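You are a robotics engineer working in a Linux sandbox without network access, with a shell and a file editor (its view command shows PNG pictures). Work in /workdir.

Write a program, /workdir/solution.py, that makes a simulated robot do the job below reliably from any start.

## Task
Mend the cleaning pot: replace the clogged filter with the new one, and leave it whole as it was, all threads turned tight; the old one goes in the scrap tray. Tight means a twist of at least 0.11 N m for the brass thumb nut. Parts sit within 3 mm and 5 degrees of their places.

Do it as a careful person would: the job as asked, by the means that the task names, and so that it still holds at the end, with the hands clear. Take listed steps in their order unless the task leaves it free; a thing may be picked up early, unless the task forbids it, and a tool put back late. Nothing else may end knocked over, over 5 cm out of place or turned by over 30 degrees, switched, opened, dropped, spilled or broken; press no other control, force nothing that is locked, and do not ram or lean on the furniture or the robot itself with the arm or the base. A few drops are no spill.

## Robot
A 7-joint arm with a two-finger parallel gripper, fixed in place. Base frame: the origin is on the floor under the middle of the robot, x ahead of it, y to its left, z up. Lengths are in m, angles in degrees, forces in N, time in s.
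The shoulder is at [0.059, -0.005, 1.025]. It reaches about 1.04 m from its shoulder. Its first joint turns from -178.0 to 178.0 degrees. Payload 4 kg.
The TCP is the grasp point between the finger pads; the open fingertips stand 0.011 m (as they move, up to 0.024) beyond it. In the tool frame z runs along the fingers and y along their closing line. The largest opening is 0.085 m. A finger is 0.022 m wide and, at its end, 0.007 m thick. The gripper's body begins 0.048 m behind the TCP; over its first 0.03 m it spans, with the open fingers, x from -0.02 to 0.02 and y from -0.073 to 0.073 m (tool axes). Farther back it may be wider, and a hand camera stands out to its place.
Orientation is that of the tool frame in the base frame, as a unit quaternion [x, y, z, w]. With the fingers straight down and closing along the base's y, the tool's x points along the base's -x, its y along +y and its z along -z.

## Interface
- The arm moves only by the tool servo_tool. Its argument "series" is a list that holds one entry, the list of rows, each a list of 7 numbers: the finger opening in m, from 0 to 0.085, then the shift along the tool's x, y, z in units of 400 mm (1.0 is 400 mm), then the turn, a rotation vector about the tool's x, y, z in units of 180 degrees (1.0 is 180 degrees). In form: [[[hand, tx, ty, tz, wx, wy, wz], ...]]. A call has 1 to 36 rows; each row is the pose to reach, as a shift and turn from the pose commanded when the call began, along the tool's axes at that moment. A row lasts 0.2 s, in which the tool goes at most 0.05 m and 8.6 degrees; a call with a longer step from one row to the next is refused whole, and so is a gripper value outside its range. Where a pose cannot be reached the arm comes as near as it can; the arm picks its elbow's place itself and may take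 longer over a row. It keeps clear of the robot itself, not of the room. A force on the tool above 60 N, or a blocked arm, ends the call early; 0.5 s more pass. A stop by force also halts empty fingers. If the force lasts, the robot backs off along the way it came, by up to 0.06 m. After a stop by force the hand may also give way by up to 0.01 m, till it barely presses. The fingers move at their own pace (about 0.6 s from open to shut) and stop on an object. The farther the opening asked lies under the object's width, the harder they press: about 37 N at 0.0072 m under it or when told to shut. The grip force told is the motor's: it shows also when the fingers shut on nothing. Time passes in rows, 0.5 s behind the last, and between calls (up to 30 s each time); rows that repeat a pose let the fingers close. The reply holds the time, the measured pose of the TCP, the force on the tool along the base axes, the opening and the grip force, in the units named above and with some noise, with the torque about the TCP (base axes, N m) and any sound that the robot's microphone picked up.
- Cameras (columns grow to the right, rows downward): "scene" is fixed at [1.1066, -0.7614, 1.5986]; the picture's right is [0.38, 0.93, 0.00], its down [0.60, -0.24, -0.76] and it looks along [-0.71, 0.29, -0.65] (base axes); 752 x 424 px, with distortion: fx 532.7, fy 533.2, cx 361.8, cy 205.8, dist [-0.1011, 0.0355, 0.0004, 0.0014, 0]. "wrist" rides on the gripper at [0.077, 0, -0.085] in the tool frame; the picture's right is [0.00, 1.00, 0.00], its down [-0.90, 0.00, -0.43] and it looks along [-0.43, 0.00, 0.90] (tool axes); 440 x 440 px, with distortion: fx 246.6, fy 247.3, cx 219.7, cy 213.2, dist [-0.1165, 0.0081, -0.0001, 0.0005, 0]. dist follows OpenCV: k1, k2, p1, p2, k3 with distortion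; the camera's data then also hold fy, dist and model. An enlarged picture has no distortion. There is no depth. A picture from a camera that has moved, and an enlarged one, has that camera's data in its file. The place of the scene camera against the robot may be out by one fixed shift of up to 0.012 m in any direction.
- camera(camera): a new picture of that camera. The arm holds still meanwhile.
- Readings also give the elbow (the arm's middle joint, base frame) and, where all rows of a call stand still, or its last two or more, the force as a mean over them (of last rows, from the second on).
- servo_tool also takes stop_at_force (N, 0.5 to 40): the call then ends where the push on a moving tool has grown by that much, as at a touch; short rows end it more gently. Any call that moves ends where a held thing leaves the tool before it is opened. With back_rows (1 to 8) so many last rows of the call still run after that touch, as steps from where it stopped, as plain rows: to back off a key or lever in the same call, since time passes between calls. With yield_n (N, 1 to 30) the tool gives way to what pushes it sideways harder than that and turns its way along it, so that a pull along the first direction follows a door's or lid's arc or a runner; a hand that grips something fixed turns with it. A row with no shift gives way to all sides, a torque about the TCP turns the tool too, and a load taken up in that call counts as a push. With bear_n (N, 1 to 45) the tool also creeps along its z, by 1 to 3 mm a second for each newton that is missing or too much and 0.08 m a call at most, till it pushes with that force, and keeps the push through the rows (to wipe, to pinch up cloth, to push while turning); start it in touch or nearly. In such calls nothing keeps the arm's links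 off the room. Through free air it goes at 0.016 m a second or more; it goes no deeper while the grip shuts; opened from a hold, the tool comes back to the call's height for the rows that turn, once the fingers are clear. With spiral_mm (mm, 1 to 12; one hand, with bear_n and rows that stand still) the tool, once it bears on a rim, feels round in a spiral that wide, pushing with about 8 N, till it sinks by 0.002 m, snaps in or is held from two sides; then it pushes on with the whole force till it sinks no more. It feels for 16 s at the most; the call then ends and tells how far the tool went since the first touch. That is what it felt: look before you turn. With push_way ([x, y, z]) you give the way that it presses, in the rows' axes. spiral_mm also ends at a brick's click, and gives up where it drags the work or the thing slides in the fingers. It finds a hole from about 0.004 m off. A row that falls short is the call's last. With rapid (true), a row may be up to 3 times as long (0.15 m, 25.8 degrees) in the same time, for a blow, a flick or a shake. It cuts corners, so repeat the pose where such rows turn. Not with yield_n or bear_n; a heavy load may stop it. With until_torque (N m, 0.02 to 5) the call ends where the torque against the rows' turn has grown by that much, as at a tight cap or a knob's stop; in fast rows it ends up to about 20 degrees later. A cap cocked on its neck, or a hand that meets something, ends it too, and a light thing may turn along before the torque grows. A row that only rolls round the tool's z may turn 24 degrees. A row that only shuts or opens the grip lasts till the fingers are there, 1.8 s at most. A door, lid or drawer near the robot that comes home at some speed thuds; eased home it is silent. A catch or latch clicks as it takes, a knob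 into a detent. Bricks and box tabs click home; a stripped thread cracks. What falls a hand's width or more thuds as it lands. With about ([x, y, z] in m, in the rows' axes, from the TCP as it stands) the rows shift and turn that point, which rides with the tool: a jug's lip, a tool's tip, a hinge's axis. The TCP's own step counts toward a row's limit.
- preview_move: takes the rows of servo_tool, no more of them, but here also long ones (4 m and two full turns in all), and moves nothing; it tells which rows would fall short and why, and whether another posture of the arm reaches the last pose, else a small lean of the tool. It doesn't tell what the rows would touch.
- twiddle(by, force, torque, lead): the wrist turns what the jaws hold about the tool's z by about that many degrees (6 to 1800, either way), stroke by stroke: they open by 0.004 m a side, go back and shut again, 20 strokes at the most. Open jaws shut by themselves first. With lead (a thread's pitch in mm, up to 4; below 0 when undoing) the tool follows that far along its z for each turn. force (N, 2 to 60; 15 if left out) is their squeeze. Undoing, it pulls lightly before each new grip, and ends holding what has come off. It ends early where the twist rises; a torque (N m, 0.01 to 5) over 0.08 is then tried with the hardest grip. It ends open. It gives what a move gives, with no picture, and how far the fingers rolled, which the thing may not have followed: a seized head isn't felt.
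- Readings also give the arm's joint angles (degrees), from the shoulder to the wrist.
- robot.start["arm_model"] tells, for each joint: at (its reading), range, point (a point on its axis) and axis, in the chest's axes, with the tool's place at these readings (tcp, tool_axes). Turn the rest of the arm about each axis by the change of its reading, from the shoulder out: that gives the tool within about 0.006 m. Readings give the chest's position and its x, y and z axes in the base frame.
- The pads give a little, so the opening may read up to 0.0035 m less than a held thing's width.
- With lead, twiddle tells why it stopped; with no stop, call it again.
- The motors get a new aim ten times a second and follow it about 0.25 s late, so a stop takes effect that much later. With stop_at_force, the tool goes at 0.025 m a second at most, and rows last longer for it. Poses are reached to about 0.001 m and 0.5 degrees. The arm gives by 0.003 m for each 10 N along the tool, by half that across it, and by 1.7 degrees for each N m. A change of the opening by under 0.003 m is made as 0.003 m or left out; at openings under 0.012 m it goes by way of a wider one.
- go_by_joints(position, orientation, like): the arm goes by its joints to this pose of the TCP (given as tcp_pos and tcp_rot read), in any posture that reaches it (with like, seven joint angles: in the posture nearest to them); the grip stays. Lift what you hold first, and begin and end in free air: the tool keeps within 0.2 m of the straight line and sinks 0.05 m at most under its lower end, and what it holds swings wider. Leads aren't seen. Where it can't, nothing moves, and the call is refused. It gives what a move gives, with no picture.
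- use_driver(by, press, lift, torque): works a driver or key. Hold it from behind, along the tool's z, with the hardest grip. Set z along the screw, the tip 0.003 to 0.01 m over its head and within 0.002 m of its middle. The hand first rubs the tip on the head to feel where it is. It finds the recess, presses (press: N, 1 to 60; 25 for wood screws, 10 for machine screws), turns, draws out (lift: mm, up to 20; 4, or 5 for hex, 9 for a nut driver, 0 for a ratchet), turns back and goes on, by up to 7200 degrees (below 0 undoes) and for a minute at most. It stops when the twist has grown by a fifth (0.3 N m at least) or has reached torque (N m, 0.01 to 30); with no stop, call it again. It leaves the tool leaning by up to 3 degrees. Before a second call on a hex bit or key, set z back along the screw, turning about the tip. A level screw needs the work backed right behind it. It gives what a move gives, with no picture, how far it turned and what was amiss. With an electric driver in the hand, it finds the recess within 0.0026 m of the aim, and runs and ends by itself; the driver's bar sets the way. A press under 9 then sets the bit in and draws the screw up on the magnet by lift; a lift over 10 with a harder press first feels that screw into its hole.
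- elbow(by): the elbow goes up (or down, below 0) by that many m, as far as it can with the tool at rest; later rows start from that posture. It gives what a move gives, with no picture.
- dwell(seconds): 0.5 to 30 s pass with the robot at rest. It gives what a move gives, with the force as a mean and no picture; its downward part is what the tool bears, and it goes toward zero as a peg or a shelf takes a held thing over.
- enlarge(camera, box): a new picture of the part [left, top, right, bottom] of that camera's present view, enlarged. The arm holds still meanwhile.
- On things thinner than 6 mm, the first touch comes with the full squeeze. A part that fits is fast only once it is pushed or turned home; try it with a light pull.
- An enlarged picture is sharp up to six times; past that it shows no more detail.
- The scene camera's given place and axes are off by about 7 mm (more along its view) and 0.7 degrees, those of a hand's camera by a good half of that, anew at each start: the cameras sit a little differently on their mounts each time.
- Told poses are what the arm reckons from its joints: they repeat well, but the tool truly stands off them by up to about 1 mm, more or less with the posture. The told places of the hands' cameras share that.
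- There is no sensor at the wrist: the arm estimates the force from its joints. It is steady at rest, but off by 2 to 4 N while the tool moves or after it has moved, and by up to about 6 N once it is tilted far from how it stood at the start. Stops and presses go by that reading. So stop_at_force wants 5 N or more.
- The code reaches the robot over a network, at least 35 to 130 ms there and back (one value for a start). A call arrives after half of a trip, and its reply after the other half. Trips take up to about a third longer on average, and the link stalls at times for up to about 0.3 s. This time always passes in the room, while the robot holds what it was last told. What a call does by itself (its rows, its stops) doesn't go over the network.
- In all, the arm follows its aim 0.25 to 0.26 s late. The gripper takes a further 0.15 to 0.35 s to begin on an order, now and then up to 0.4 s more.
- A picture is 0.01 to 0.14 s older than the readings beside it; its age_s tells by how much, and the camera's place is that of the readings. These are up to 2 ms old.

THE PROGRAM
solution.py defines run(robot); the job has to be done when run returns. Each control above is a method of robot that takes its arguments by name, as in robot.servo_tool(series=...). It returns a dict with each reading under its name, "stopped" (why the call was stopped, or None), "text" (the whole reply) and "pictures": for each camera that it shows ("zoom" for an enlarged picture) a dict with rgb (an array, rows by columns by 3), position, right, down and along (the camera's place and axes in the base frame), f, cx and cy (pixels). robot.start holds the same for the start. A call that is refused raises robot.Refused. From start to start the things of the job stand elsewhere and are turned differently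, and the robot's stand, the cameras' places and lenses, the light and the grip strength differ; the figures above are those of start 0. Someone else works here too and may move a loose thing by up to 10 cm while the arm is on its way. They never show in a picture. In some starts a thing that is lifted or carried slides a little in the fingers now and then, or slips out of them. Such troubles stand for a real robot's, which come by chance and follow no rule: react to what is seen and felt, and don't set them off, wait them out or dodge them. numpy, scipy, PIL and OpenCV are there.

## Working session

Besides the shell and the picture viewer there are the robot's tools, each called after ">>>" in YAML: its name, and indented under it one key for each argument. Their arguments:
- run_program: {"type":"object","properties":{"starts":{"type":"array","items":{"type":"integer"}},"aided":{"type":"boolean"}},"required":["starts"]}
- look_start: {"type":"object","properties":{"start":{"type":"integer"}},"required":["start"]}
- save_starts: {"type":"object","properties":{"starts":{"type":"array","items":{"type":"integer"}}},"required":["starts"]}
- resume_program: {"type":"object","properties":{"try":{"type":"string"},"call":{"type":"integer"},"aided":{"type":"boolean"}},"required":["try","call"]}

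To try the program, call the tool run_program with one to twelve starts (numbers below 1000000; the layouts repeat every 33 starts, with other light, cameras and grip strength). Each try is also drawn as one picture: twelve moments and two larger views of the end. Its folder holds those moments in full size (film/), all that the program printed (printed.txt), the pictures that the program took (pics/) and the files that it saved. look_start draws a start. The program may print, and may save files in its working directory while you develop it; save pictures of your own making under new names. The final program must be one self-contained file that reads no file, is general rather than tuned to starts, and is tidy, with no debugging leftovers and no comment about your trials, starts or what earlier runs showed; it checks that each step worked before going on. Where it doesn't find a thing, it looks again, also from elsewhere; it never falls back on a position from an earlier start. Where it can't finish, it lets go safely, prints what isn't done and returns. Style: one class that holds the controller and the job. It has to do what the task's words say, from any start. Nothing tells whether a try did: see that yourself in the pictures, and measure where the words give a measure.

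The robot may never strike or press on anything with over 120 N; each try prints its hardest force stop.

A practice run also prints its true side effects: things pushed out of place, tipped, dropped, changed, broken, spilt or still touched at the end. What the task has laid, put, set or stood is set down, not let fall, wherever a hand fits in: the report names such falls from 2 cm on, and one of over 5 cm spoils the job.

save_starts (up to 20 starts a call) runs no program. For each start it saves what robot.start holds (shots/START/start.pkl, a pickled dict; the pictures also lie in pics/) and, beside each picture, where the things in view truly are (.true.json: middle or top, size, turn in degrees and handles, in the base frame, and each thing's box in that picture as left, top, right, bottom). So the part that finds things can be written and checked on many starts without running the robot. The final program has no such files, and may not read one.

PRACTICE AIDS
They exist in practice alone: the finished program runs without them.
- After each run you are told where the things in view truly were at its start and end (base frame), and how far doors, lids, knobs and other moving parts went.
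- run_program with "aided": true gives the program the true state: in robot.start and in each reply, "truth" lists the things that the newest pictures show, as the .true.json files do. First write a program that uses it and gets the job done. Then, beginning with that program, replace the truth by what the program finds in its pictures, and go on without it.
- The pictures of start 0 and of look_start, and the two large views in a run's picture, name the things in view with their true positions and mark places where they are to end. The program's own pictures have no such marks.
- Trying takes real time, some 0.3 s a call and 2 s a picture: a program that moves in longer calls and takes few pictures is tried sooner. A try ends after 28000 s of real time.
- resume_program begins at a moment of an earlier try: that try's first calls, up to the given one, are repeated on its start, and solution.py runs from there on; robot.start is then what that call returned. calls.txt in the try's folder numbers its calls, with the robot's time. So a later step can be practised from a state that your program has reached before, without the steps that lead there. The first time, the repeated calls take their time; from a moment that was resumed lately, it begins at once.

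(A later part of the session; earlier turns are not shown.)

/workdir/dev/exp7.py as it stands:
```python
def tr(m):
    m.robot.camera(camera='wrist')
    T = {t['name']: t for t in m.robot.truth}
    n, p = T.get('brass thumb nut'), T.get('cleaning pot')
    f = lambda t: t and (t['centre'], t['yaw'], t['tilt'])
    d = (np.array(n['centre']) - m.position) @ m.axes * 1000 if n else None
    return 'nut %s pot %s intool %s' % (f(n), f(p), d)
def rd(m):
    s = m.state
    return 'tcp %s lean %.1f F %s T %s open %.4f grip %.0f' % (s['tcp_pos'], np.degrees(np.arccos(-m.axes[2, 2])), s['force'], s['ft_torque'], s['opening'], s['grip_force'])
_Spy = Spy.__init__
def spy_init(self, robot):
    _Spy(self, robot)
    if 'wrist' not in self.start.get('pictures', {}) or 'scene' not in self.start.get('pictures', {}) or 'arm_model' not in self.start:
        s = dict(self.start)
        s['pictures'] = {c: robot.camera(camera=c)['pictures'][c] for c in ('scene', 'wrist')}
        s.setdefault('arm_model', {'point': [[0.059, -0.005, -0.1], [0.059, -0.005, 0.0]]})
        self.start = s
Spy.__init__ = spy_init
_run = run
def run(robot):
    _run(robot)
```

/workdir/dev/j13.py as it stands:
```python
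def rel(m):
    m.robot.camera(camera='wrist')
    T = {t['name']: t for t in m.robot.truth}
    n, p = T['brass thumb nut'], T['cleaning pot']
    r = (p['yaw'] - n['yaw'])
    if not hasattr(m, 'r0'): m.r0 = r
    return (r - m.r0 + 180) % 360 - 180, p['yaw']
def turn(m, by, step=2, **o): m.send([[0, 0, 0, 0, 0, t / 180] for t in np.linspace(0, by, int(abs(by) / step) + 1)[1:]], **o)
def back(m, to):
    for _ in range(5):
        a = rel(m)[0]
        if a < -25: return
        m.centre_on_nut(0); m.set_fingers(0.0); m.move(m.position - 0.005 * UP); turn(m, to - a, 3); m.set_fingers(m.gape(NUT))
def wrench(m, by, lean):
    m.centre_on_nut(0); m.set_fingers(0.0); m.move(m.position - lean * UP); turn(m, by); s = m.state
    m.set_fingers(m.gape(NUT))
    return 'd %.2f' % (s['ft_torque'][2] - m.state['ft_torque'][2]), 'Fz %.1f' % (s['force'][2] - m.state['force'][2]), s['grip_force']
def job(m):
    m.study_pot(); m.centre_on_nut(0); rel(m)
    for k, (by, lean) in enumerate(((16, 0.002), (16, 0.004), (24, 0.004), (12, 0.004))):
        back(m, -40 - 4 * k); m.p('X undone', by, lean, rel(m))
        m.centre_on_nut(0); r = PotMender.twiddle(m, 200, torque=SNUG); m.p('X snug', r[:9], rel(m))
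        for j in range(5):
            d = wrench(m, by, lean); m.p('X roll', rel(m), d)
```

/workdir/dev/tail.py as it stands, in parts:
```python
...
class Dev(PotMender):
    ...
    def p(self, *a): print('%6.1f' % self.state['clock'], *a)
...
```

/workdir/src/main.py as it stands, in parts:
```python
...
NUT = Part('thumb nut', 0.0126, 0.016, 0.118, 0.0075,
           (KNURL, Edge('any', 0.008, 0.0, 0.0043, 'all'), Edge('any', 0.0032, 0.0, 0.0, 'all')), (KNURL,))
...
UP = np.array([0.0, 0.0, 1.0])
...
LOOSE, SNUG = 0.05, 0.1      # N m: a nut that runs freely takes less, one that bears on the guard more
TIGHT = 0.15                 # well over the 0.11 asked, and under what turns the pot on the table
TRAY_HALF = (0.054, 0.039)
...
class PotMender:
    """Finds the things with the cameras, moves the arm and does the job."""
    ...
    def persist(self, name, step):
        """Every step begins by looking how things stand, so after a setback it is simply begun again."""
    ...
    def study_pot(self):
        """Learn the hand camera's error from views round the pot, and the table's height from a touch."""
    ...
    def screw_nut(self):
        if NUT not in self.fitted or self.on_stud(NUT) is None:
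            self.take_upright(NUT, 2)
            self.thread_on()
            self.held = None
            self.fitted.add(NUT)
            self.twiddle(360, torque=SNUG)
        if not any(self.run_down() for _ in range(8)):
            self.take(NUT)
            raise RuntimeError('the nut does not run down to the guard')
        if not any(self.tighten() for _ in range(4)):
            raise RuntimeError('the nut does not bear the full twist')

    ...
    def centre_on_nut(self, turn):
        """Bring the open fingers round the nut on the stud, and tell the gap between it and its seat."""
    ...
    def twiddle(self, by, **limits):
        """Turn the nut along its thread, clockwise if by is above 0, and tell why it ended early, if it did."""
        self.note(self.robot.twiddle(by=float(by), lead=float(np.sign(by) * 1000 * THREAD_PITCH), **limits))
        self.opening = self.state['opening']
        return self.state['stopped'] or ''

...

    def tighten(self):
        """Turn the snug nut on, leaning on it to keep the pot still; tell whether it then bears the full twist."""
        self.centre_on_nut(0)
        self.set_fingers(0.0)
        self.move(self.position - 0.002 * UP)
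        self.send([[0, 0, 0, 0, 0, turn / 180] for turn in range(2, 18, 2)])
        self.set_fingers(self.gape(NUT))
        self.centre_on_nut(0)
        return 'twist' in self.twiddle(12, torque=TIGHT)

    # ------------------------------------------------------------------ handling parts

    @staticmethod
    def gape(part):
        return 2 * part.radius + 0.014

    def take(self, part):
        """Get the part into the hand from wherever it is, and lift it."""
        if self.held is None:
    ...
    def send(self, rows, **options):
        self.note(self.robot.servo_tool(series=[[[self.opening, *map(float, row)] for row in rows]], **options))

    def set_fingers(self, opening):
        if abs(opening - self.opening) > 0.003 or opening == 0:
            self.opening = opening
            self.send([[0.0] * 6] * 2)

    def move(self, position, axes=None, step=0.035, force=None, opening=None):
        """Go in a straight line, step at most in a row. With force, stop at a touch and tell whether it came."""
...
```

```bash
cd /workdir && for s in 63 68 72 59 71 51; do echo == $s; grep " X " runs/043_start$s/log.txt | sed "s/^ *[0-9.]* X //; s/[(),']//g; s/\.0 / /g" | awk '/^undone/{printf "\n%s | ", $0; next} {sub(/^roll /,""); printf "%s | ", $0}'; echo; done
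```

```text
== 63

undone 16 0.002 -39 166.0 | snug the twist 11 166.0 | 22 166 d 0.29 Fz 3.2 42.2 | 23 166 d 0.31 Fz 1.3 42.4 | 24 166 d 0.47 Fz 3.2 41.4 | 24 166 d 0.26 Fz 3.2 42.0 | 25 166 d 0.21 Fz 4.1 41.7 | 
undone 16 0.004 -30 166.0 | snug the twist 8 166.0 | 22 166 d 0.28 Fz 6.7 41.9 | 28 165 d 0.38 Fz 10.5 41.5 | 28 165 d 0.04 Fz 4.3 41.6 | 29 165 d 0.10 Fz 4.6 41.9 | 29 165 d 0.07 Fz 3.8 42.4 | 
undone 24 0.004 -38 165.0 | snug the twist 6 165.0 | 19 165 d 0.14 Fz 5.8 41.5 | 27 165 d 0.27 Fz 5.5 41.9 | 28 165 d 0.35 Fz 5.6 41.7 | 29 165 d 0.30 Fz 4.2 41.9 | 29 165 d 0.30 Fz 5 41.5 | 
undone 12 0.004 -42 165.0 | snug the twist 6 165.0 | 17 165 d 0.21 Fz 7.2 41.6 | 25 164 d 0.38 Fz 14.7 42.1 | 25 164 d 0.15 Fz 4.9 41.9 | 26 164 d 0.17 Fz 4.8 42.1 | 26 164 d 0.11 Fz 6.3 41.9 | 
== 68

undone 16 0.002 -41 -175.0 | snug the twist 8 -175.0 | 9 -175 d 0.02 Fz 4.1 26.0 | 12 -175 d 0.01 Fz 3.1 25.6 | 15 -175 d 0.08 Fz 3.5 26.0 | 16 -175 d 0.02 Fz 2.3 25.3 | 19 -176 d 0.09 Fz 2.2 25.3 | 
undone 16 0.004 -42 -176.0 | snug the twist 6 -176.0 | 9 -176 d -0.04 Fz 4.7 25.7 | 11 -176 d -0.01 Fz 2.9 26.3 | 12 -176 d 0.00 Fz 3.5 25.7 | 14 -176 d 0.02 Fz 5 26.1 | 14 -176 d 0.02 Fz 3.4 25.5 | 
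undone 24 0.004 -42 -176.0 | snug the twist 10 -176.0 | 13 -176 d 0.27 Fz 2.5 25.3 | 15 -176 d 0.05 Fz 2.6 25.8 | 19 -177 d 0.13 Fz 2.4 25.9 | 21 -177 d -0.14 Fz 2.5 25.8 | 21 -177 d 0.09 Fz 3.5 26.1 | 
undone 12 0.004 -50 -176.0 | snug the twist 12 -176.0 | 14 -177 d 0.15 Fz 2.6 26.1 | 14 -177 d 0.04 Fz 6.8 25.4 | 19 -177 d 0.11 Fz 1.9 25.8 | 21 -177 d 0.18 Fz 5.8 25.4 | 21 -177 d 0.14 Fz 1.3 25.3 | 
== 72

undone 16 0.002 -42 180.0 | snug the twist 10 180.0 | 10 180 d 0.06 Fz 2.7 24.3 | 10 180 d 0.03 Fz 1.9 25.1 | 11 180 d 0.01 Fz 2.8 24.8 | 11 180 d 0.11 Fz 1.7 24.4 | 12 180 d 0.14 Fz 4 24.8 | 
undone 16 0.004 -33 180.0 | snug the twist 10 180.0 | 17 180 d 0.16 Fz 3.7 24.1 | 18 180 d 0.06 Fz 3.1 24.9 | 17 179 d 0.01 Fz 3.1 24.4 | 18 179 d -0.01 Fz 2.5 25.4 | 19 179 d 0.11 Fz 3.4 24.7 | 
undone 24 0.004 -43 179.0 | snug the twist 10 179.0 | 15 179 d 0.15 Fz 4.4 24.7 | 16 179 d 0.09 Fz 3.8 24.3 | 15 178 d 0.22 Fz 2.6 24.5 | 16 178 d 0.27 Fz 2.8 24.7 | 16 178 d 0.04 Fz 4.7 24.5 | 
undone 12 0.004 -45 178.0 | snug the twist 10 178.0 | 10 178 d 0.02 Fz 3.2 24.5 | 11 178 d -0.04 Fz 2.6 24.7 | 11 178 d 0.06 Fz 4.3 25.1 | 11 178 d -0.01 Fz 5.1 24.8 | 12 178 d 0.02 Fz 4.6 24.9 | 
== 59

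undone 16 0.002 -39 177.0 | snug the twist 7 177.0 | 18 177 d 0.30 Fz 1.6 30.1 | 28 173 d 0.30 Fz 4 29.5 | 28 172 d -0.01 Fz 2.9 30.2 | 28 172 d 0.29 Fz 4.1 29.8 | 28 172 d 0.28 Fz 2.4 30.1 | 
undone 16 0.004 -44 172.0 | snug the twist 7 172.0 | 20 172 d 0.35 Fz 5.7 30.0 | 26 171 d 0.33 Fz 4 29.0 | 26 171 d 0.17 Fz 7.3 29.8 | 27 171 d 0.37 Fz 4.7 29.8 | 27 171 d 0.38 Fz 2.9 29.7 | 
undone 24 0.004 -29 171.0 | snug the twist 7 171.0 | 20 171 d 0.17 Fz 5.4 29.7 | 28 171 d 0.43 Fz 3.2 29.8 | 29 170 d 0.33 Fz 4.5 30.1 | 30 170 d 0.41 Fz 4 29.5 | 30 169 d 0.34 Fz 2.2 29.6 | 
undone 12 0.004 -37 169.0 | snug the twist 7 169.0 | 19 169 d 0.31 Fz 6 29.7 | 22 169 d 0.26 Fz 5.7 29.6 | 22 169 d 0.26 Fz 4.9 29.5 | 26 169 d 0.29 Fz 8.5 29.6 | 26 169 d -0.02 Fz 5.3 29.5 | 
== 71

undone 16 0.002 -36 149.0 | snug the twist 6 149.0 | 20 149 d 0.32 Fz 3.2 24.5 | 20 148 d 0.15 Fz 2 24.5 | 20 148 d 0.30 Fz 3.7 24.7 | 20 148 d 0.06 Fz 2.4 24.9 | 20 148 d 0.24 Fz 2.4 24.2 | 
undone 16 0.004 -27 148.0 | snug the twist 7 148.0 | 19 148 d 0.15 Fz 5 24.8 | 22 148 d 0.10 Fz 7.5 25.4 | 22 148 d 0.14 Fz 2.3 24.7 | 22 148 d 0.09 Fz 3.6 24.5 | 22 148 d 0.17 Fz 3.9 25.0 | 
undone 24 0.004 -32 149.0 | snug the twist 10 148.0 | 23 148 d 0.17 Fz 4.2 24.7 | 24 147 d 0.12 Fz 1.5 24.6 | 24 146 d 0.24 Fz 3.1 24.4 | 24 146 d 0.26 Fz 4 25.4 | 25 146 d 0.13 Fz 2.6 25.2 | 
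undone 12 0.004 -42 146.0 | snug the twist 6 146.0 | 14 146 d 0.24 Fz 5.4 24.8 | 15 146 d 0.12 Fz 4.5 24.8 | 15 146 d 0.10 Fz 2.3 24.7 | 16 146 d 0.16 Fz 3.5 24.8 | 16 146 d 0.09 Fz 2.9 24.7 | 
== 51

undone 16 0.002 -40 166.0 | snug the twist 7 166.0 | 11 166 d -0.07 Fz 3.2 23.7 | 13 166 d 0.07 Fz 2.7 22.8 | 16 166 d 0.13 Fz 1.8 22.9 | 18 165 d -0.05 Fz 2.8 22.9 | 22 165 d -0.15 Fz 1.2 22.5 | 
undone 16 0.004 -44 165.0 | snug the twist 9 165.0 | 12 165 d -0.06 Fz 1.7 23.0 | 15 165 d 0.16 Fz 3.1 22.8 | 18 165 d 0.16 Fz 2.5 22.8 | 20 164 d 0.23 Fz 3.1 22.7 | 20 164 d 0.15 Fz 3.4 22.9 | 
undone 24 0.004 -46 166.0 | snug the twist 10 166.0 | 14 166 d 0.28 Fz 3.9 23.4 | 15 166 d 0.41 Fz 3.7 23.2 | 15 166 d 0.09 Fz 3.6 22.7 | 16 165 d 0.08 Fz 3.6 22.6 | 20 165 d 0.04 Fz 3 22.6 | 
undone 12 0.004 -51 165.0 | snug the twist 13 165.0 | 18 165 d 0.14 Fz 4.9 22.4 | 19 165 d 0.12 Fz 5.1 22.4 | 20 165 d 0.18 Fz 3.4 22.5 | 20 165 d 0.05 Fz 7.4 22.7 | 20 165 d 0.17 Fz 4.7 22.8 | 
```

```bash
cd /workdir && ls runs/043_start72/pics | head -30; ls runs/043_start72/pics | grep -c zoom; cat dev/v3.py
```

```text
000_scene.json
000_scene.png
000_wrist.json
000_wrist.png
001_scene.json
001_scene.png
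005_zoom.json
005_zoom.png
008_zoom.json
008_zoom.png
014_zoom.json
014_zoom.png
018_zoom.json
018_zoom.png
027_zoom.json
027_zoom.png
030_zoom.json
030_zoom.png
033_zoom.json
033_zoom.png
037_zoom.json
037_zoom.png
040_wrist.json
040_wrist.png
041_wrist.json
041_wrist.png
043_zoom.json
043_zoom.png
050_wrist.json
050_wrist.png
90
import sys, glob, os, numpy as np, cv2
run, lo, hi = sys.argv[1], int(sys.argv[2]), int(sys.argv[3]); out = sys.argv[4] if len(sys.argv) > 4 else 'pics/s3.png'
fs = [f for f in sorted(glob.glob(f'runs/{run}/pics/*_zoom.png')) if lo <= int(os.path.basename(f)[:3]) <= hi]
ims = []
for f in fs:
    im = cv2.imread(f)
    if im.shape[1] > 500: continue
    im = cv2.resize(im, (300, 300), interpolation=cv2.INTER_AREA)
    cv2.putText(im, os.path.basename(f)[:3], (5, 18), 0, 0.6, (0, 0, 255), 2); ims.append(im)
while len(ims) % 5: ims.append(np.zeros_like(ims[0]))
cv2.imwrite(out, np.vstack([np.hstack(ims[k:k + 5]) for k in range(0, len(ims), 5)])); print(len(ims))
```

```bash
cd /workdir && python3 - <<'EOF'
import cv2, glob, numpy as np
fs=sorted(glob.glob('runs/043_start72/pics/*_zoom.png'))
ims=[cv2.resize(cv2.imread(f),(600,600)) for f in (fs[3],fs[20])]
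cv2.imwrite('pics/nutz.png',np.hstack(ims))
EOF
```

```text
(no output)
```

View /workdir/pics/nutz.png

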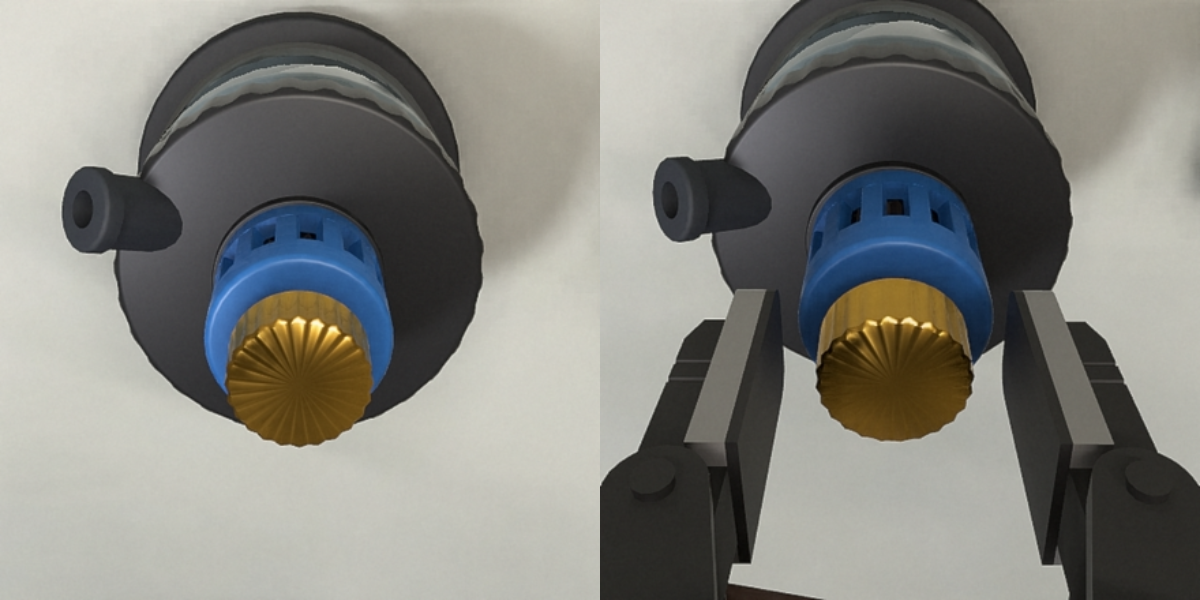

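```bash
cd /workdir && python3 - <<'EOF'
s=open('dev/j13.py').read()
s=s[:s.index('def job')]+'''def job(m):
    m.study_pot(); m.centre_on_nut(0); rel(m)
    for k, (bys, lean, step) in enumerate((((16, 24, 32, 40, 48), 0.004, 2), ((16, 24, 32, 40, 48), 0.004, 4), ((20, 27, 34, 20, 27), 0.004, 1), ((16, 24, 32, 40, 48), 0.004, 2))):
        back(m, -40 - 4 * k); m.p('X undone', bys[0], step, lean, rel(m))
        m.centre_on_nut(0); r = PotMender.twiddle(m, 200, torque=SNUG); m.p('X snug', r[:9], rel(m))
        for by in bys:
            d = wrench(m, by, lean, step); m.p('X roll', rel(m), d[:2])
'''
s=s.replace('def wrench(m, by, lean):','def wrench(m, by, lean, step):').replace('turn(m, by); s','turn(m, by, step); s')
open('dev/j14.py','w').write(s)
EOF
cat src/main.py dev/tail.py dev/exp7.py dev/j14.py > solution.py
```

```text
(no output)
```

>>> run_program:
  starts: [63,68,72,59,71,51]
  aided: true

```text
start 63: the program ran to its end; ended at 459 s after 345 calls; force stops 0; side effects: none; picture: runs/044_start63/film.png
truly, at the start (base frame, m): cleaning pot middle [0.26, -0.46, 0.803], turned 167.0 degrees; new filter middle [0.41, -0.535, 0.753], turned -86.0 degrees; blue filter guard middle [0.257, -0.459, 0.843], turned 167.0 degrees; brass thumb nut middle [0.257, -0.459, 0.866], turned 167.0 degrees; scrap tray top [0.114, -0.538, 0.744], turned 166.0 degrees
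truly, at the end (base frame, m): cleaning pot middle [0.26, -0.463, 0.803], turned 132.0 degrees; new filter middle [0.41, -0.535, 0.753], turned -86.0 degrees; blue filter guard middle [0.257, -0.46, 0.843], turned 132.0 degrees; brass thumb nut middle [0.257, -0.46, 0.866], turned 99.0 degrees; clogged filter middle [0.257, -0.46, 0.841], turned 132.0 degrees; scrap tray top [0.114, -0.538, 0.744], turned 166.0 degrees; scrap tray middle [0.114, -0.538, 0.749], turned 166.0 degrees

start 68: the program ran to its end; ended at 474 s after 378 calls; force stops 0; side effects: none; picture: runs/044_start68/film.png
truly, at the start (base frame, m): cleaning pot middle [0.374, -0.55, 0.803], turned -175.0 degrees; new filter middle [0.378, -0.633, 0.753], turned -79.0 degrees; blue filter guard middle [0.371, -0.55, 0.843], turned -175.0 degrees; brass thumb nut middle [0.371, -0.55, 0.866], turned -175.0 degrees; scrap tray top [0.093, -0.604, 0.744], turned 169.0 degrees; scrap tray middle [0.093, -0.604, 0.749], turned 169.0 degrees
truly, at the end (base frame, m): cleaning pot middle [0.378, -0.549, 0.803], turned -177.0 degrees; new filter middle [0.378, -0.633, 0.753], turned -79.0 degrees; blue filter guard middle [0.375, -0.548, 0.843], turned -176.0 degrees; brass thumb nut middle [0.374, -0.549, 0.866], turned 150.0 degrees; clogged filter middle [0.375, -0.549, 0.841], turned -177.0 degrees; scrap tray top [0.093, -0.604, 0.744], turned 169.0 degrees; scrap tray middle [0.093, -0.604, 0.749], turned 169.0 degrees

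start 72: the program ran to its end; ended at 473 s after 374 calls; force stops 0; side effects: none; picture: runs/044_start72/film.png
truly, at the start (base frame, m): cleaning pot middle [0.282, -0.546, 0.803], turned 180.0 degrees; new filter middle [0.429, -0.655, 0.753], turned -95.0 degrees; blue filter guard middle [0.279, -0.546, 0.843], turned 180.0 degrees; brass thumb nut middle [0.279, -0.546, 0.866], turned 180.0 degrees; scrap tray top [0.12, -0.596, 0.744], turned -174.0 degrees
truly, at the end (base frame, m): cleaning pot middle [0.28, -0.546, 0.803], turned -180.0 degrees; new filter middle [0.429, -0.655, 0.753], turned -95.0 degrees; blue filter guard middle [0.276, -0.546, 0.843], turned 179.0 degrees; brass thumb nut middle [0.277, -0.546, 0.866], turned 145.0 degrees; clogged filter middle [0.276, -0.546, 0.841], turned -180.0 degrees; scrap tray top [0.12, -0.596, 0.744], turned -174.0 degrees; scrap tray middle [0.12, -0.596, 0.749], turned -174.0 degrees

start 59: the program ran to its end; ended at 448 s after 366 calls; force stops 0; side effects: none; picture: runs/044_start59/film.png
truly, at the start (base frame, m): cleaning pot middle [0.311, -0.598, 0.803], turned 177.0 degrees; new filter middle [0.438, -0.543, 0.753], turned -78.0 degrees; blue filter guard middle [0.307, -0.597, 0.843], turned 177.0 degrees; brass thumb nut middle [0.307, -0.597, 0.866], turned 177.0 degrees; scrap tray top [0.12, -0.525, 0.744], turned -168.0 degrees; scrap tray middle [0.12, -0.525, 0.749], turned -168.0 degrees
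truly, at the end (base frame, m): cleaning pot middle [0.31, -0.599, 0.803], turned 166.0 degrees; new filter middle [0.438, -0.543, 0.753], turned -78.0 degrees; blue filter guard middle [0.306, -0.598, 0.843], turned 165.0 degrees; brass thumb nut middle [0.306, -0.598, 0.866], turned 137.0 degrees; clogged filter middle [0.306, -0.598, 0.841], turned 165.0 degrees; scrap tray top [0.12, -0.525, 0.744], turned -168.0 degrees; scrap tray middle [0.12, -0.525, 0.749], turned -168.0 degrees

start 71: the program ran to its end; ended at 457 s after 367 calls; force stops 0; side effects: none; picture: runs/044_start71/film.png
truly, at the start (base frame, m): cleaning pot middle [0.154, -0.651, 0.803], turned 149.0 degrees; new filter middle [0.344, -0.641, 0.753], turned -99.0 degrees; blue filter guard middle [0.151, -0.65, 0.843], turned 149.0 degrees; brass thumb nut middle [0.151, -0.65, 0.866], turned 149.0 degrees; scrap tray top [0.015, -0.638, 0.744], turned 180.0 degrees; scrap tray middle [0.015, -0.638, 0.749], turned 180.0 degrees
truly, at the end (base frame, m): cleaning pot middle [0.156, -0.648, 0.803], turned 140.0 degrees; new filter middle [0.344, -0.641, 0.753], turned -99.0 degrees; blue filter guard middle [0.154, -0.645, 0.843], turned 138.0 degrees; brass thumb nut middle [0.154, -0.645, 0.866], turned 101.0 degrees; clogged filter middle [0.154, -0.646, 0.841], turned 139.0 degrees; scrap tray top [0.015, -0.638, 0.744], turned 180.0 degrees; scrap tray middle [0.015, -0.638, 0.749], turned 180.0 degrees

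start 51: the program ran to its end; ended at 479 s after 392 calls; force stops 0; side effects: none; picture: runs/044_start51/film.png
truly, at the start (base frame, m): cleaning pot middle [0.195, -0.684, 0.803], turned 166.0 degrees; new filter middle [0.375, -0.62, 0.753], turned -79.0 degrees; blue filter guard middle [0.192, -0.683, 0.843], turned 166.0 degrees; brass thumb nut middle [0.192, -0.683, 0.866], turned 166.0 degrees; scrap tray top [0.065, -0.638, 0.744], turned 180.0 degrees
truly, at the end (base frame, m): cleaning pot middle [0.2, -0.683, 0.803], turned 166.0 degrees; new filter middle [0.375, -0.62, 0.753], turned -79.0 degrees; blue filter guard middle [0.197, -0.682, 0.843], turned 167.0 degrees; brass thumb nut middle [0.196, -0.682, 0.866], turned 128.0 degrees; clogged filter middle [0.197, -0.682, 0.841], turned 165.0 degrees; scrap tray top [0.065, -0.638, 0.744], turned 180.0 degrees; scrap tray middle [0.065, -0.638, 0.749], turned 180.0 degrees
```

```bash
cd /workdir && for s in 63 68 72 59 71 51; do echo == $s; grep " X " runs/044_start$s/log.txt | sed "s/^ *[0-9.]* X //; s/[(),']//g; s/\.0 / /g" | awk '/^undone/{printf "\n%s | ", $0; next} {sub(/^roll /,""); printf "%s | ", $0}'; echo; done
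```

```text
== 63

undone 16 2 0.004 -40 166.0 | snug the twist 10 166.0 | 22 167 d 0.35 Fz 7.3 | 29 166 d 0.11 Fz 10.0 | 30 165 d 0.41 Fz 2.9 | 31 163 d 0.30 Fz 3.6 | 33 159 d 0.30 Fz 1.7 | 
undone 16 4 0.004 -43 159.0 | snug the twist 9 159.0 | 16 159 d 0.21 Fz 6.1 | 22 159 d 0.34 Fz 4.9 | 28 158 d 0.29 Fz 6.6 | 31 153 d 0.29 Fz 3.1 | 31 147 d 0.18 Fz 1.7 | 
undone 20 1 0.004 -26 148.0 | snug the twist 6 148.0 | 18 148 d 0.15 Fz 7.2 | 31 147 d 0.31 Fz 4.9 | 35 145 d 0.17 Fz 3.1 | 35 145 d 0.31 Fz 4.2 | 36 143 d 0.30 Fz 3.3 | 
undone 16 2 0.004 -52 144.0 | snug the twist 6 144.0 | 21 144 d 0.34 Fz 7.6 | 24 143 d 0.18 Fz 8.4 | 30 140 d 0.24 Fz 2.7 | 31 136 d 0.22 Fz 3.8 | 33 132 d 0.09 Fz 2.9 | 
== 68

undone 16 2 0.004 -42 -175.0 | snug the twist 5 -175.0 | 7 -175 d 0.16 Fz 4.2 | 14 -175 d 0.14 Fz 4.4 | 19 -175 d 0.29 Fz 3.9 | 28 -175 d 0.18 Fz 2.4 | 37 -176 d 0.18 Fz 3.6 | 
undone 16 4 0.004 -45 -176.0 | snug the twist 11 -176.0 | 14 -176 d 0.02 Fz 6.0 | 15 -176 d -0.09 Fz 5.4 | 19 -176 d 0.25 Fz 4.3 | 22 -177 d 0.19 Fz 3.4 | 24 -177 d 0.05 Fz 2.1 | 
undone 20 1 0.004 -47 -177.0 | snug the twist 10 -177.0 | 13 -177 d -0.03 Fz 3.1 | 18 -177 d 0.02 Fz 1.9 | 22 -178 d 0.12 Fz 4.2 | 23 -178 d 0.15 Fz 3.4 | 24 -178 d -0.04 Fz 5.2 | 
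undone 16 2 0.004 -52 -176.0 | snug the twist 12 -176.0 | 13 -176 d -0.02 Fz 3.8 | 16 -176 d 0.10 Fz 4.2 | 21 -177 d 0.13 Fz 2.0 | 29 -176 d 0.19 Fz 3.5 | 33 -177 d 0.24 Fz 3.3 | 
== 72

undone 16 2 0.004 -42 180.0 | snug the twist 8 180.0 | 10 180 d 0.15 Fz 3.5 | 16 180 d 0.14 Fz 3.6 | 21 180 d 0.34 Fz 4.1 | 21 179 d 0.11 Fz 1.9 | 31 179 d 0.10 Fz 1.7 | 
undone 16 4 0.004 -43 179.0 | snug the twist 10 179.0 | 10 179 d 0.08 Fz 3.5 | 15 179 d 0.21 Fz 3.8 | 21 179 d 0.22 Fz 2.6 | 21 179 d 0.24 Fz 0.0 | 22 179 d 0.04 Fz 2.9 | 
undone 20 1 0.004 -41 -179.0 | snug the twist 9 -179.0 | 14 -179 d 0.11 Fz 3.1 | 19 -179 d 0.31 Fz 2.8 | 22 -179 d 0.20 Fz 2.1 | 23 -179 d 0.08 Fz 2.7 | 23 -179 d 0.02 Fz 2.6 | 
undone 16 2 0.004 -51 -179.0 | snug the twist 6 -179.0 | 10 -179 d 0.11 Fz 2.8 | 17 -179 d 0.13 Fz 3.7 | 22 -179 d 0.26 Fz 2.8 | 23 -179 d 0.06 Fz 3.3 | 35 -180 d 0.16 Fz 2.6 | 
== 59

undone 16 2 0.004 -40 177.0 | snug the twist 6 177.0 | 15 176 d 0.19 Fz 5.6 | 25 176 d 0.18 Fz 5.0 | 28 175 d 0.33 Fz 3.0 | 28 175 d 0.24 Fz 4.3 | 29 173 d 0.39 Fz 3.0 | 
undone 16 4 0.004 -44 173.0 | snug the twist 7 173.0 | 19 173 d 0.26 Fz 6.1 | 26 172 d 0.38 Fz 4.1 | 26 171 d 0.01 Fz 2.6 | 27 170 d 0.01 Fz 3.8 | 27 169 d 0.50 Fz 2.7 | 
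undone 20 1 0.004 -30 170.0 | snug the twist 8 170.0 | 24 169 d 0.33 Fz 6.0 | 27 168 d 0.20 Fz 3.8 | 29 168 d 0.18 Fz 4.2 | 30 168 d 0.15 Fz 3.2 | 30 167 d 0.26 Fz 4.4 | 
undone 16 2 0.004 -51 168.0 | snug the twist 9 168.0 | 23 168 d 0.13 Fz 5.0 | 24 168 d 0.04 Fz 6.9 | 27 167 d 0.34 Fz 4.0 | 28 166 d 0.15 Fz 3.1 | 29 166 d 0.06 Fz 2.2 | 
== 71

undone 16 2 0.004 -35 149.0 | snug the twist 8 149.0 | 20 149 d 0.27 Fz 5.5 | 23 149 d 0.23 Fz 3.5 | 23 148 d 0.14 Fz 2.8 | 24 148 d -0.07 Fz 1.9 | 24 147 d 0.12 Fz 2.8 | 
undone 16 4 0.004 -31 147.0 | snug the twist 8 147.0 | 18 147 d 0.27 Fz 4.6 | 22 147 d 0.12 Fz -0.5 | 23 146 d 0.12 Fz 2.4 | 23 146 d 0.11 Fz 1.2 | 24 146 d 0.12 Fz 3.0 | 
undone 20 1 0.004 -37 146.0 | snug the twist 9 146.0 | 20 146 d 0.30 Fz 4.5 | 22 144 d 0.34 Fz 3.3 | 27 144 d 0.13 Fz 3.7 | 28 144 d 0.09 Fz 2.5 | 29 144 d 0.06 Fz 2.9 | 
undone 16 2 0.004 -54 144.0 | snug the twist 9 144.0 | 16 144 d 0.20 Fz 3.7 | 21 143 d 0.26 Fz 4.2 | 23 143 d 0.08 Fz 3.9 | 31 143 d 0.16 Fz 2.9 | 39 140 d 0.20 Fz 3.6 | 
== 51

undone 16 2 0.004 -40 166.0 | snug the twist 5 166.0 | 8 166 d 0.15 Fz 4.6 | 14 166 d 0.16 Fz 4.2 | 20 166 d 0.28 Fz 4.9 | 22 165 d 0.20 Fz 4.0 | 30 165 d 0.17 Fz 4.1 | 
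undone 16 4 0.004 -43 166.0 | snug the twist 8 166.0 | 9 166 d -0.05 Fz 1.7 | 14 166 d 0.30 Fz 5.6 | 20 166 d 0.44 Fz 3.8 | 30 166 d 0.21 Fz 3.6 | 30 166 d 0.52 Fz 4.3 | 
undone 20 1 0.004 -49 168.0 | snug the twist 15 168.0 | 15 167 d -0.03 Fz 3.9 | 19 167 d 0.14 Fz 4.0 | 22 167 d 0.43 Fz 5.1 | 23 166 d 0.37 Fz 5.7 | 24 166 d 0.10 Fz 4.5 | 
undone 16 2 0.004 -50 166.0 | snug the twist 13 166.0 | 14 166 d 0.00 Fz 3.7 | 15 166 d -0.11 Fz 1.8 | 19 166 d 0.38 Fz 3.8 | 30 166 d 0.17 Fz 1.6 | 38 166 d 0.17 Fz 3.9 | 
```

```bash
cd /workdir && grep -il "heard\|crack" runs/044_start*/log.txt runs/044_start*/calls.txt runs/043_start*/log.txt; grep -i "heard" runs/044_start*/log.txt | cut -c1-300 | head; tail -30 runs/044_start51/calls.txt | cut -c1-250; tail -30 runs/044_start51/log.txt | cut -c1-220
```

```text
363 443.6 s servo_tool
364 447.4 s servo_tool
365 448.8 s servo_tool
366 448.9 s camera
367 449.9 s dwell
368 450.0 s enlarge
369 451.6 s servo_tool
370 452.7 s dwell
371 452.7 s enlarge
372 453.6 s servo_tool
373 454.3 s servo_tool
374 455.1 s servo_tool
375 456.6 s servo_tool
376 457.4 s servo_tool
377 462.0 s servo_tool
378 463.3 s servo_tool
379 463.4 s camera
380 464.5 s dwell
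381 464.5 s enlarge
382 466.4 s servo_tool
383 467.4 s dwell
384 467.5 s enlarge
385 468.3 s servo_tool
386 469.1 s servo_tool
387 469.8 s servo_tool
388 471.4 s servo_tool
389 472.1 s servo_tool
390 477.5 s servo_tool
391 479.3 s servo_tool
392 479.3 s camera
 431.2   settle centre_on_nut<centre_on_nut<wrench<job [ 0.27 -0.02  0.39] 2.8s
 431.2   gap -0.11 [-0.4, -0.1, -1.0] [('pot', 166.0), ('nut', 152.0)]
 437.5 X roll (15.0, 166.0) ('d -0.11', 'Fz 1.8')
 438.6   fit 57 track_pot<on_stud<centre_on_nut<centre_on_nut d [-0.15 -0.35  0.  ] q 0.60
 438.6   fit 57 track_pot<on_stud<centre_on_nut<centre_on_nut d [ 0.1  -0.14  0.  ] q 0.68
 438.6   fit 57 on_stud<centre_on_nut<centre_on_nut<wrench d [-0.19 -0.09 -3.07] q 0.99
 441.1   fit 58 track_pot<on_stud<centre_on_nut<centre_on_nut d [-0.29 -0.02  0.  ] q 0.60
 441.1   fit 58 track_pot<on_stud<centre_on_nut<centre_on_nut d [-0.02  0.02  0.  ] q 0.66
 441.1   fit 58 on_stud<centre_on_nut<centre_on_nut<wrench d [-0.2  -0.03 -3.06] q 0.89
 441.1   settle centre_on_nut<centre_on_nut<wrench<job [ 0.18  0.33 -0.16] 0.0s
 441.1   gap -0.06 [0.5, -2.1, -0.1] [('pot', 166.0), ('nut', 151.0)]
 448.8 X roll (19.0, 166.0) ('d 0.38', 'Fz 3.8')
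 449.9   fit 59 track_pot<on_stud<centre_on_nut<centre_on_nut d [-0.28 -0.31  0.  ] q 0.54
 449.9   fit 59 track_pot<on_stud<centre_on_nut<centre_on_nut d [0.04 0.21 0.  ] q 0.66
 449.9   fit 59 on_stud<centre_on_nut<centre_on_nut<wrench d [-0.13 -0.15 -3.17] q 1.00
 452.7   fit 60 track_pot<on_stud<centre_on_nut<centre_on_nut d [-0.14 -0.2   0.  ] q 0.56
 452.7   fit 60 track_pot<on_stud<centre_on_nut<centre_on_nut d [ 0.12 -0.08  0.  ] q 0.66
 452.7   fit 60 on_stud<centre_on_nut<centre_on_nut<wrench d [-0.2  -0.03 -2.99] q 0.92
 455.1   settle centre_on_nut<centre_on_nut<wrench<job [ 0.62 -0.03  0.91] 2.4s
 455.1   gap 0.01 [0.2, -0.2, 0.5] [('pot', 166.0), ('nut', 147.0)]
 463.3 X roll (30.0, 166.0) ('d 0.17', 'Fz 1.6')
 464.5   fit 61 track_pot<on_stud<centre_on_nut<centre_on_nut d [-0.21 -0.22  0.  ] q 0.62
 464.5   fit 61 track_pot<on_stud<centre_on_nut<centre_on_nut d [0.1  0.11 0.  ] q 0.69
 464.5   fit 61 on_stud<centre_on_nut<centre_on_nut<wrench d [-0.17 -0.11 -3.11] q 1.00
 467.4   fit 62 track_pot<on_stud<centre_on_nut<centre_on_nut d [-0.66 -0.44  0.  ] q 0.60
 467.4   fit 62 track_pot<on_stud<centre_on_nut<centre_on_nut d [-0.38 -0.3   0.  ] q 0.66
 467.4   fit 62 on_stud<centre_on_nut<centre_on_nut<wrench d [-0.21  0.02 -3.12] q 0.92
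 469.8   settle centre_on_nut<centre_on_nut<wrench<job [0.14 0.22 0.48] 2.4s
 469.8   gap -0.12 [1.5, 0.5, -0.8] [('pot', 166.0), ('nut', 136.0)]
 479.3 X roll (38.0, 166.0) ('d 0.17', 'Fz 3.9')
```

```bash
cd /workdir && python3 - <<'EOF'
s=open('src/main.py').read()
old=s[s.index('    def tighten(self):'):s.index('    # ------------------------------------------------------------------ handling parts')]
new='''    def tighten(self, by):
        """Turn the snug nut on, leaning on it to keep the pot still, and tell the twist that it then bears."""
        self.centre_on_nut(0)
        self.set_fingers(0.0)
        self.move(self.position - 0.0035 * UP)
        self.send([[0, 0, 0, 0, 0, turn / 180] for turn in range(2, by + 1, 2)])
        loaded = self.state['ft_torque'][2]
        self.set_fingers(self.gape(NUT))
        return loaded - self.state['ft_torque'][2]

'''
s=s.replace(old,new)
s=s.replace("if not any(self.tighten() for _ in range(4)):","if not any(self.tighten(by) > TIGHT for by in (24, 32, 28, 36)):")
s=s.replace("TIGHT = 0.15                 # well over the 0.11 asked, and under what turns the pot on the table","TIGHT = 0.2                  # well over the 0.11 asked, since the wrist reads a twist only roughly")
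open('src/main.py','w').write(s)
s=open('dev/j13.py').read()
s=s[:s.index('def job')]+'''def job(m):
    m.study_pot(); m.centre_on_nut(0); rel(m)
    def tighten(by):
        d = PotMender.tighten(m, by); m.p('X roll', rel(m), 'd %.2f' % d); return d
    m.tighten = tighten
    for k in range(3):
        back(m, -40 - 7 * k); m.p('X undone', rel(m))
        m.persist('screw', m.screw_nut); m.p('X END', rel(m))
'''
open('dev/j15.py','w').write(s)
EOF
cat src/main.py dev/tail.py dev/exp7.py dev/j15.py > solution.py
```

```text
(no output)
```

>>> run_program:
  starts: [63,68,72,51,52,54,56,58,60,64,66,70]
  aided: true

```text
start 63: the program ran to its end; ended at 219 s after 163 calls; force stops 0; side effects: none; picture: runs/045_start63/film.png
truly, at the start (base frame, m): cleaning pot middle [0.26, -0.46, 0.803], turned 167.0 degrees; new filter middle [0.41, -0.535, 0.753], turned -86.0 degrees; blue filter guard middle [0.257, -0.459, 0.843], turned 167.0 degrees; brass thumb nut middle [0.257, -0.459, 0.866], turned 167.0 degrees; scrap tray top [0.114, -0.538, 0.744], turned 166.0 degrees
truly, at the end (base frame, m): cleaning pot middle [0.26, -0.461, 0.803], turned 161.0 degrees; new filter middle [0.41, -0.535, 0.753], turned -86.0 degrees; blue filter guard middle [0.257, -0.46, 0.843], turned 160.0 degrees; brass thumb nut middle [0.257, -0.46, 0.866], turned 131.0 degrees; clogged filter middle [0.256, -0.46, 0.841], turned 161.0 degrees; scrap tray top [0.114, -0.538, 0.744], turned 166.0 degrees; scrap tray middle [0.114, -0.538, 0.749], turned 166.0 degrees

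start 68: the program ran to its end; ended at 571 s after 474 calls; force stops 0; side effects: none; picture: runs/045_start68/film.png
truly, at the start (base frame, m): cleaning pot middle [0.374, -0.55, 0.803], turned -175.0 degrees; new filter middle [0.378, -0.633, 0.753], turned -79.0 degrees; blue filter guard middle [0.371, -0.55, 0.843], turned -175.0 degrees; brass thumb nut middle [0.371, -0.55, 0.866], turned -175.0 degrees; scrap tray top [0.093, -0.604, 0.744], turned 169.0 degrees; scrap tray middle [0.093, -0.604, 0.749], turned 169.0 degrees
truly, at the end (base frame, m): cleaning pot middle [0.375, -0.547, 0.803], turned -176.0 degrees; new filter middle [0.378, -0.633, 0.753], turned -79.0 degrees; blue filter guard middle [0.372, -0.547, 0.843], turned -176.0 degrees; brass thumb nut middle [0.372, -0.547, 0.866], turned 165.0 degrees; clogged filter middle [0.372, -0.547, 0.841], turned -177.0 degrees; scrap tray top [0.093, -0.604, 0.744], turned 169.0 degrees; scrap tray middle [0.093, -0.604, 0.749], turned 169.0 degrees
Setback (screw): the nut does not bear the full twist
Setback (screw): the nut does not bear the full twist
Setback (screw): the nut does not bear the full twist
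Setback (screw): the nut does not bear the full twist
Setback (screw): the nut does not bear the full twist

start 72: the program ran to its end; ended at 242 s after 192 calls; force stops 0; side effects: none; picture: runs/045_start72/film.png
truly, at the start (base frame, m): cleaning pot middle [0.282, -0.546, 0.803], turned 180.0 degrees; new filter middle [0.429, -0.655, 0.753], turned -95.0 degrees; blue filter guard middle [0.279, -0.546, 0.843], turned 180.0 degrees; brass thumb nut middle [0.279, -0.546, 0.866], turned 180.0 degrees; scrap tray top [0.12, -0.596, 0.744], turned -174.0 degrees
truly, at the end (base frame, m): cleaning pot middle [0.282, -0.546, 0.803], turned 180.0 degrees; new filter middle [0.429, -0.655, 0.753], turned -95.0 degrees; blue filter guard middle [0.278, -0.547, 0.843], turned 179.0 degrees; brass thumb nut middle [0.278, -0.546, 0.866], turned 164.0 degrees; clogged filter middle [0.278, -0.546, 0.841], turned 179.0 degrees; scrap tray top [0.12, -0.596, 0.744], turned -174.0 degrees; scrap tray middle [0.12, -0.596, 0.749], turned -174.0 degrees

start 51: the program ran to its end; ended at 274 s after 219 calls; force stops 0; side effects: none; picture: runs/045_start51/film.png
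truly, at the start (base frame, m): cleaning pot middle [0.195, -0.684, 0.803], turned 166.0 degrees; new filter middle [0.375, -0.62, 0.753], turned -79.0 degrees; blue filter guard middle [0.192, -0.683, 0.843], turned 166.0 degrees; brass thumb nut middle [0.192, -0.683, 0.866], turned 166.0 degrees; scrap tray top [0.065, -0.638, 0.744], turned 180.0 degrees
truly, at the end (base frame, m): cleaning pot middle [0.196, -0.683, 0.803], turned 163.0 degrees; new filter middle [0.375, -0.62, 0.753], turned -79.0 degrees; blue filter guard middle [0.193, -0.682, 0.843], turned 163.0 degrees; brass thumb nut middle [0.192, -0.682, 0.866], turned 143.0 degrees; clogged filter middle [0.193, -0.682, 0.841], turned 163.0 degrees; scrap tray top [0.065, -0.638, 0.744], turned 180.0 degrees; scrap tray middle [0.065, -0.638, 0.749], turned 180.0 degrees
Setback (screw): the nut does not bear the full twist

start 52: the program ran to its end; ended at 189 s after 142 calls; force stops 0; side effects: none; picture: runs/045_start52/film.png
truly, at the start (base frame, m): cleaning pot middle [0.246, -0.547, 0.803], turned -173.0 degrees; new filter middle [0.44, -0.553, 0.753], turned -97.0 degrees; blue filter guard middle [0.242, -0.547, 0.843], turned -173.0 degrees; brass thumb nut middle [0.242, -0.547, 0.866], turned -173.0 degrees; scrap tray top [0.111, -0.525, 0.744], turned -179.0 degrees
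truly, at the end (base frame, m): cleaning pot middle [0.245, -0.547, 0.803], turned -173.0 degrees; new filter middle [0.44, -0.553, 0.753], turned -97.0 degrees; blue filter guard middle [0.242, -0.547, 0.843], turned -174.0 degrees; brass thumb nut middle [0.242, -0.547, 0.866], turned 162.0 degrees; clogged filter middle [0.242, -0.547, 0.841], turned -173.0 degrees; scrap tray top [0.111, -0.525, 0.744], turned -179.0 degrees; scrap tray middle [0.111, -0.525, 0.749], turned -179.0 degrees

start 54: the program ran to its end; ended at 183 s after 144 calls; force stops 0; side effects: none; picture: runs/045_start54/film.png
truly, at the start (base frame, m): cleaning pot middle [0.355, -0.514, 0.803], turned 175.0 degrees; new filter middle [0.533, -0.596, 0.753], turned -84.0 degrees; blue filter guard middle [0.352, -0.513, 0.843], turned 175.0 degrees; brass thumb nut middle [0.352, -0.513, 0.866], turned 175.0 degrees; scrap tray top [0.217, -0.568, 0.744], turned -179.0 degrees; scrap tray middle [0.217, -0.568, 0.749], turned -179.0 degrees
truly, at the end (base frame, m): cleaning pot middle [0.355, -0.516, 0.803], turned 172.0 degrees; new filter middle [0.533, -0.596, 0.753], turned -84.0 degrees; blue filter guard middle [0.351, -0.515, 0.843], turned 171.0 degrees; brass thumb nut middle [0.351, -0.515, 0.866], turned 145.0 degrees; clogged filter middle [0.351, -0.515, 0.841], turned 172.0 degrees; scrap tray top [0.217, -0.568, 0.744], turned -179.0 degrees; scrap tray middle [0.217, -0.568, 0.749], turned -179.0 degrees

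start 56: the program ran to its end; ended at 198 s after 155 calls; force stops 0; side effects: none; picture: runs/045_start56/film.png
truly, at the start (base frame, m): cleaning pot middle [0.318, -0.591, 0.803], turned 143.0 degrees; new filter middle [0.465, -0.651, 0.753], turned -64.0 degrees; blue filter guard middle [0.315, -0.589, 0.843], turned 143.0 degrees; brass thumb nut middle [0.315, -0.589, 0.866], turned 143.0 degrees; scrap tray top [0.168, -0.591, 0.744], turned 177.0 degrees
truly, at the end (base frame, m): cleaning pot middle [0.318, -0.592, 0.803], turned 140.0 degrees; new filter middle [0.465, -0.651, 0.753], turned -64.0 degrees; blue filter guard middle [0.315, -0.589, 0.843], turned 140.0 degrees; brass thumb nut middle [0.315, -0.59, 0.866], turned 116.0 degrees; clogged filter middle [0.315, -0.59, 0.841], turned 140.0 degrees; scrap tray top [0.168, -0.591, 0.744], turned 177.0 degrees; scrap tray middle [0.168, -0.591, 0.749], turned 177.0 degrees

start 58: the program ran to its end; ended at 183 s after 137 calls; force stops 0; side effects: none; picture: runs/045_start58/film.png
truly, at the start (base frame, m): cleaning pot middle [0.368, -0.624, 0.803], turned -146.0 degrees; new filter middle [0.437, -0.471, 0.753], turned -93.0 degrees; blue filter guard middle [0.365, -0.626, 0.843], turned -146.0 degrees; brass thumb nut middle [0.365, -0.626, 0.866], turned -146.0 degrees; scrap tray top [0.111, -0.447, 0.744], turned -167.0 degrees; scrap tray middle [0.111, -0.447, 0.749], turned -167.0 degrees
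truly, at the end (base frame, m): cleaning pot middle [0.368, -0.623, 0.803], turned -146.0 degrees; new filter middle [0.437, -0.471, 0.753], turned -93.0 degrees; blue filter guard middle [0.365, -0.626, 0.843], turned -146.0 degrees; brass thumb nut middle [0.365, -0.625, 0.866], turned -163.0 degrees; clogged filter middle [0.365, -0.625, 0.841], turned -146.0 degrees; scrap tray top [0.111, -0.447, 0.744], turned -167.0 degrees; scrap tray middle [0.111, -0.447, 0.749], turned -167.0 degrees

start 60: the program ran to its end; ended at 186 s after 141 calls; force stops 0; side effects: none; picture: runs/045_start60/film.png
truly, at the start (base frame, m): cleaning pot middle [0.36, -0.574, 0.803], turned 168.0 degrees; new filter middle [0.453, -0.477, 0.753], turned -79.0 degrees; blue filter guard middle [0.356, -0.574, 0.843], turned 168.0 degrees; brass thumb nut middle [0.356, -0.574, 0.866], turned 168.0 degrees; scrap tray top [0.184, -0.457, 0.744], turned -164.0 degrees; scrap tray middle [0.184, -0.457, 0.749], turned -164.0 degrees
truly, at the end (base frame, m): cleaning pot middle [0.361, -0.574, 0.803], turned 168.0 degrees; new filter middle [0.453, -0.477, 0.753], turned -79.0 degrees; blue filter guard middle [0.358, -0.573, 0.843], turned 168.0 degrees; brass thumb nut middle [0.357, -0.573, 0.866], turned 143.0 degrees; clogged filter middle [0.358, -0.573, 0.841], turned 167.0 degrees; scrap tray top [0.184, -0.457, 0.744], turned -164.0 degrees; scrap tray middle [0.184, -0.457, 0.749], turned -164.0 degrees

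start 64: the program ran to its end; ended at 201 s after 157 calls; force stops 0; side effects: none; picture: runs/045_start64/film.png
truly, at the start (base frame, m): cleaning pot middle [0.289, -0.521, 0.803], turned -157.0 degrees; new filter middle [0.417, -0.543, 0.753], turned -102.0 degrees; blue filter guard middle [0.285, -0.523, 0.843], turned -157.0 degrees; brass thumb nut middle [0.285, -0.523, 0.866], turned -157.0 degrees; scrap tray top [0.122, -0.519, 0.744], turned -173.0 degrees
truly, at the end (base frame, m): cleaning pot middle [0.288, -0.521, 0.803], turned -158.0 degrees; new filter middle [0.417, -0.543, 0.753], turned -102.0 degrees; blue filter guard middle [0.285, -0.522, 0.843], turned -158.0 degrees; brass thumb nut middle [0.285, -0.523, 0.866], turned 178.0 degrees; clogged filter middle [0.285, -0.523, 0.841], turned -158.0 degrees; scrap tray top [0.122, -0.519, 0.744], turned -173.0 degrees; scrap tray middle [0.122, -0.519, 0.749], turned -173.0 degrees

start 66: the program ran to its end; ended at 195 s after 153 calls; force stops 0; side effects: none; picture: runs/045_start66/film.png
truly, at the start (base frame, m): cleaning pot middle [0.335, -0.637, 0.803], turned -129.0 degrees; new filter middle [0.464, -0.644, 0.753], turned -75.0 degrees; blue filter guard middle [0.333, -0.64, 0.843], turned -129.0 degrees; brass thumb nut middle [0.333, -0.64, 0.866], turned -129.0 degrees; scrap tray top [0.171, -0.611, 0.744], turned 172.0 degrees; scrap tray middle [0.171, -0.611, 0.749], turned 172.0 degrees
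truly, at the end (base frame, m): cleaning pot middle [0.338, -0.635, 0.803], turned -137.0 degrees; new filter middle [0.464, -0.644, 0.753], turned -75.0 degrees; blue filter guard middle [0.336, -0.637, 0.843], turned -137.0 degrees; brass thumb nut middle [0.335, -0.637, 0.866], turned -162.0 degrees; clogged filter middle [0.336, -0.637, 0.841], turned -137.0 degrees; scrap tray top [0.171, -0.611, 0.744], turned 172.0 degrees; scrap tray middle [0.171, -0.611, 0.749], turned 172.0 degrees

start 70: the program ran to its end; ended at 184 s after 142 calls; force stops 0; side effects: none; picture: runs/045_start70/film.png
truly, at the start (base frame, m): cleaning pot middle [0.28, -0.663, 0.803], turned 164.0 degrees; new filter middle [0.375, -0.584, 0.753], turned -92.0 degrees; blue filter guard middle [0.276, -0.662, 0.843], turned 164.0 degrees; brass thumb nut middle [0.276, -0.662, 0.866], turned 164.0 degrees; scrap tray top [0.068, -0.587, 0.744], turned -168.0 degrees; scrap tray middle [0.068, -0.587, 0.749], turned -168.0 degrees
truly, at the end (base frame, m): cleaning pot middle [0.279, -0.666, 0.803], turned 159.0 degrees; new filter middle [0.375, -0.584, 0.753], turned -92.0 degrees; blue filter guard middle [0.275, -0.665, 0.843], turned 140.0 degrees; brass thumb nut middle [0.276, -0.665, 0.866], turned 132.0 degrees; clogged filter middle [0.275, -0.665, 0.841], turned 159.0 degrees; scrap tray top [0.068, -0.587, 0.744], turned -168.0 degrees; scrap tray middle [0.068, -0.587, 0.749], turned -168.0 degrees
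```

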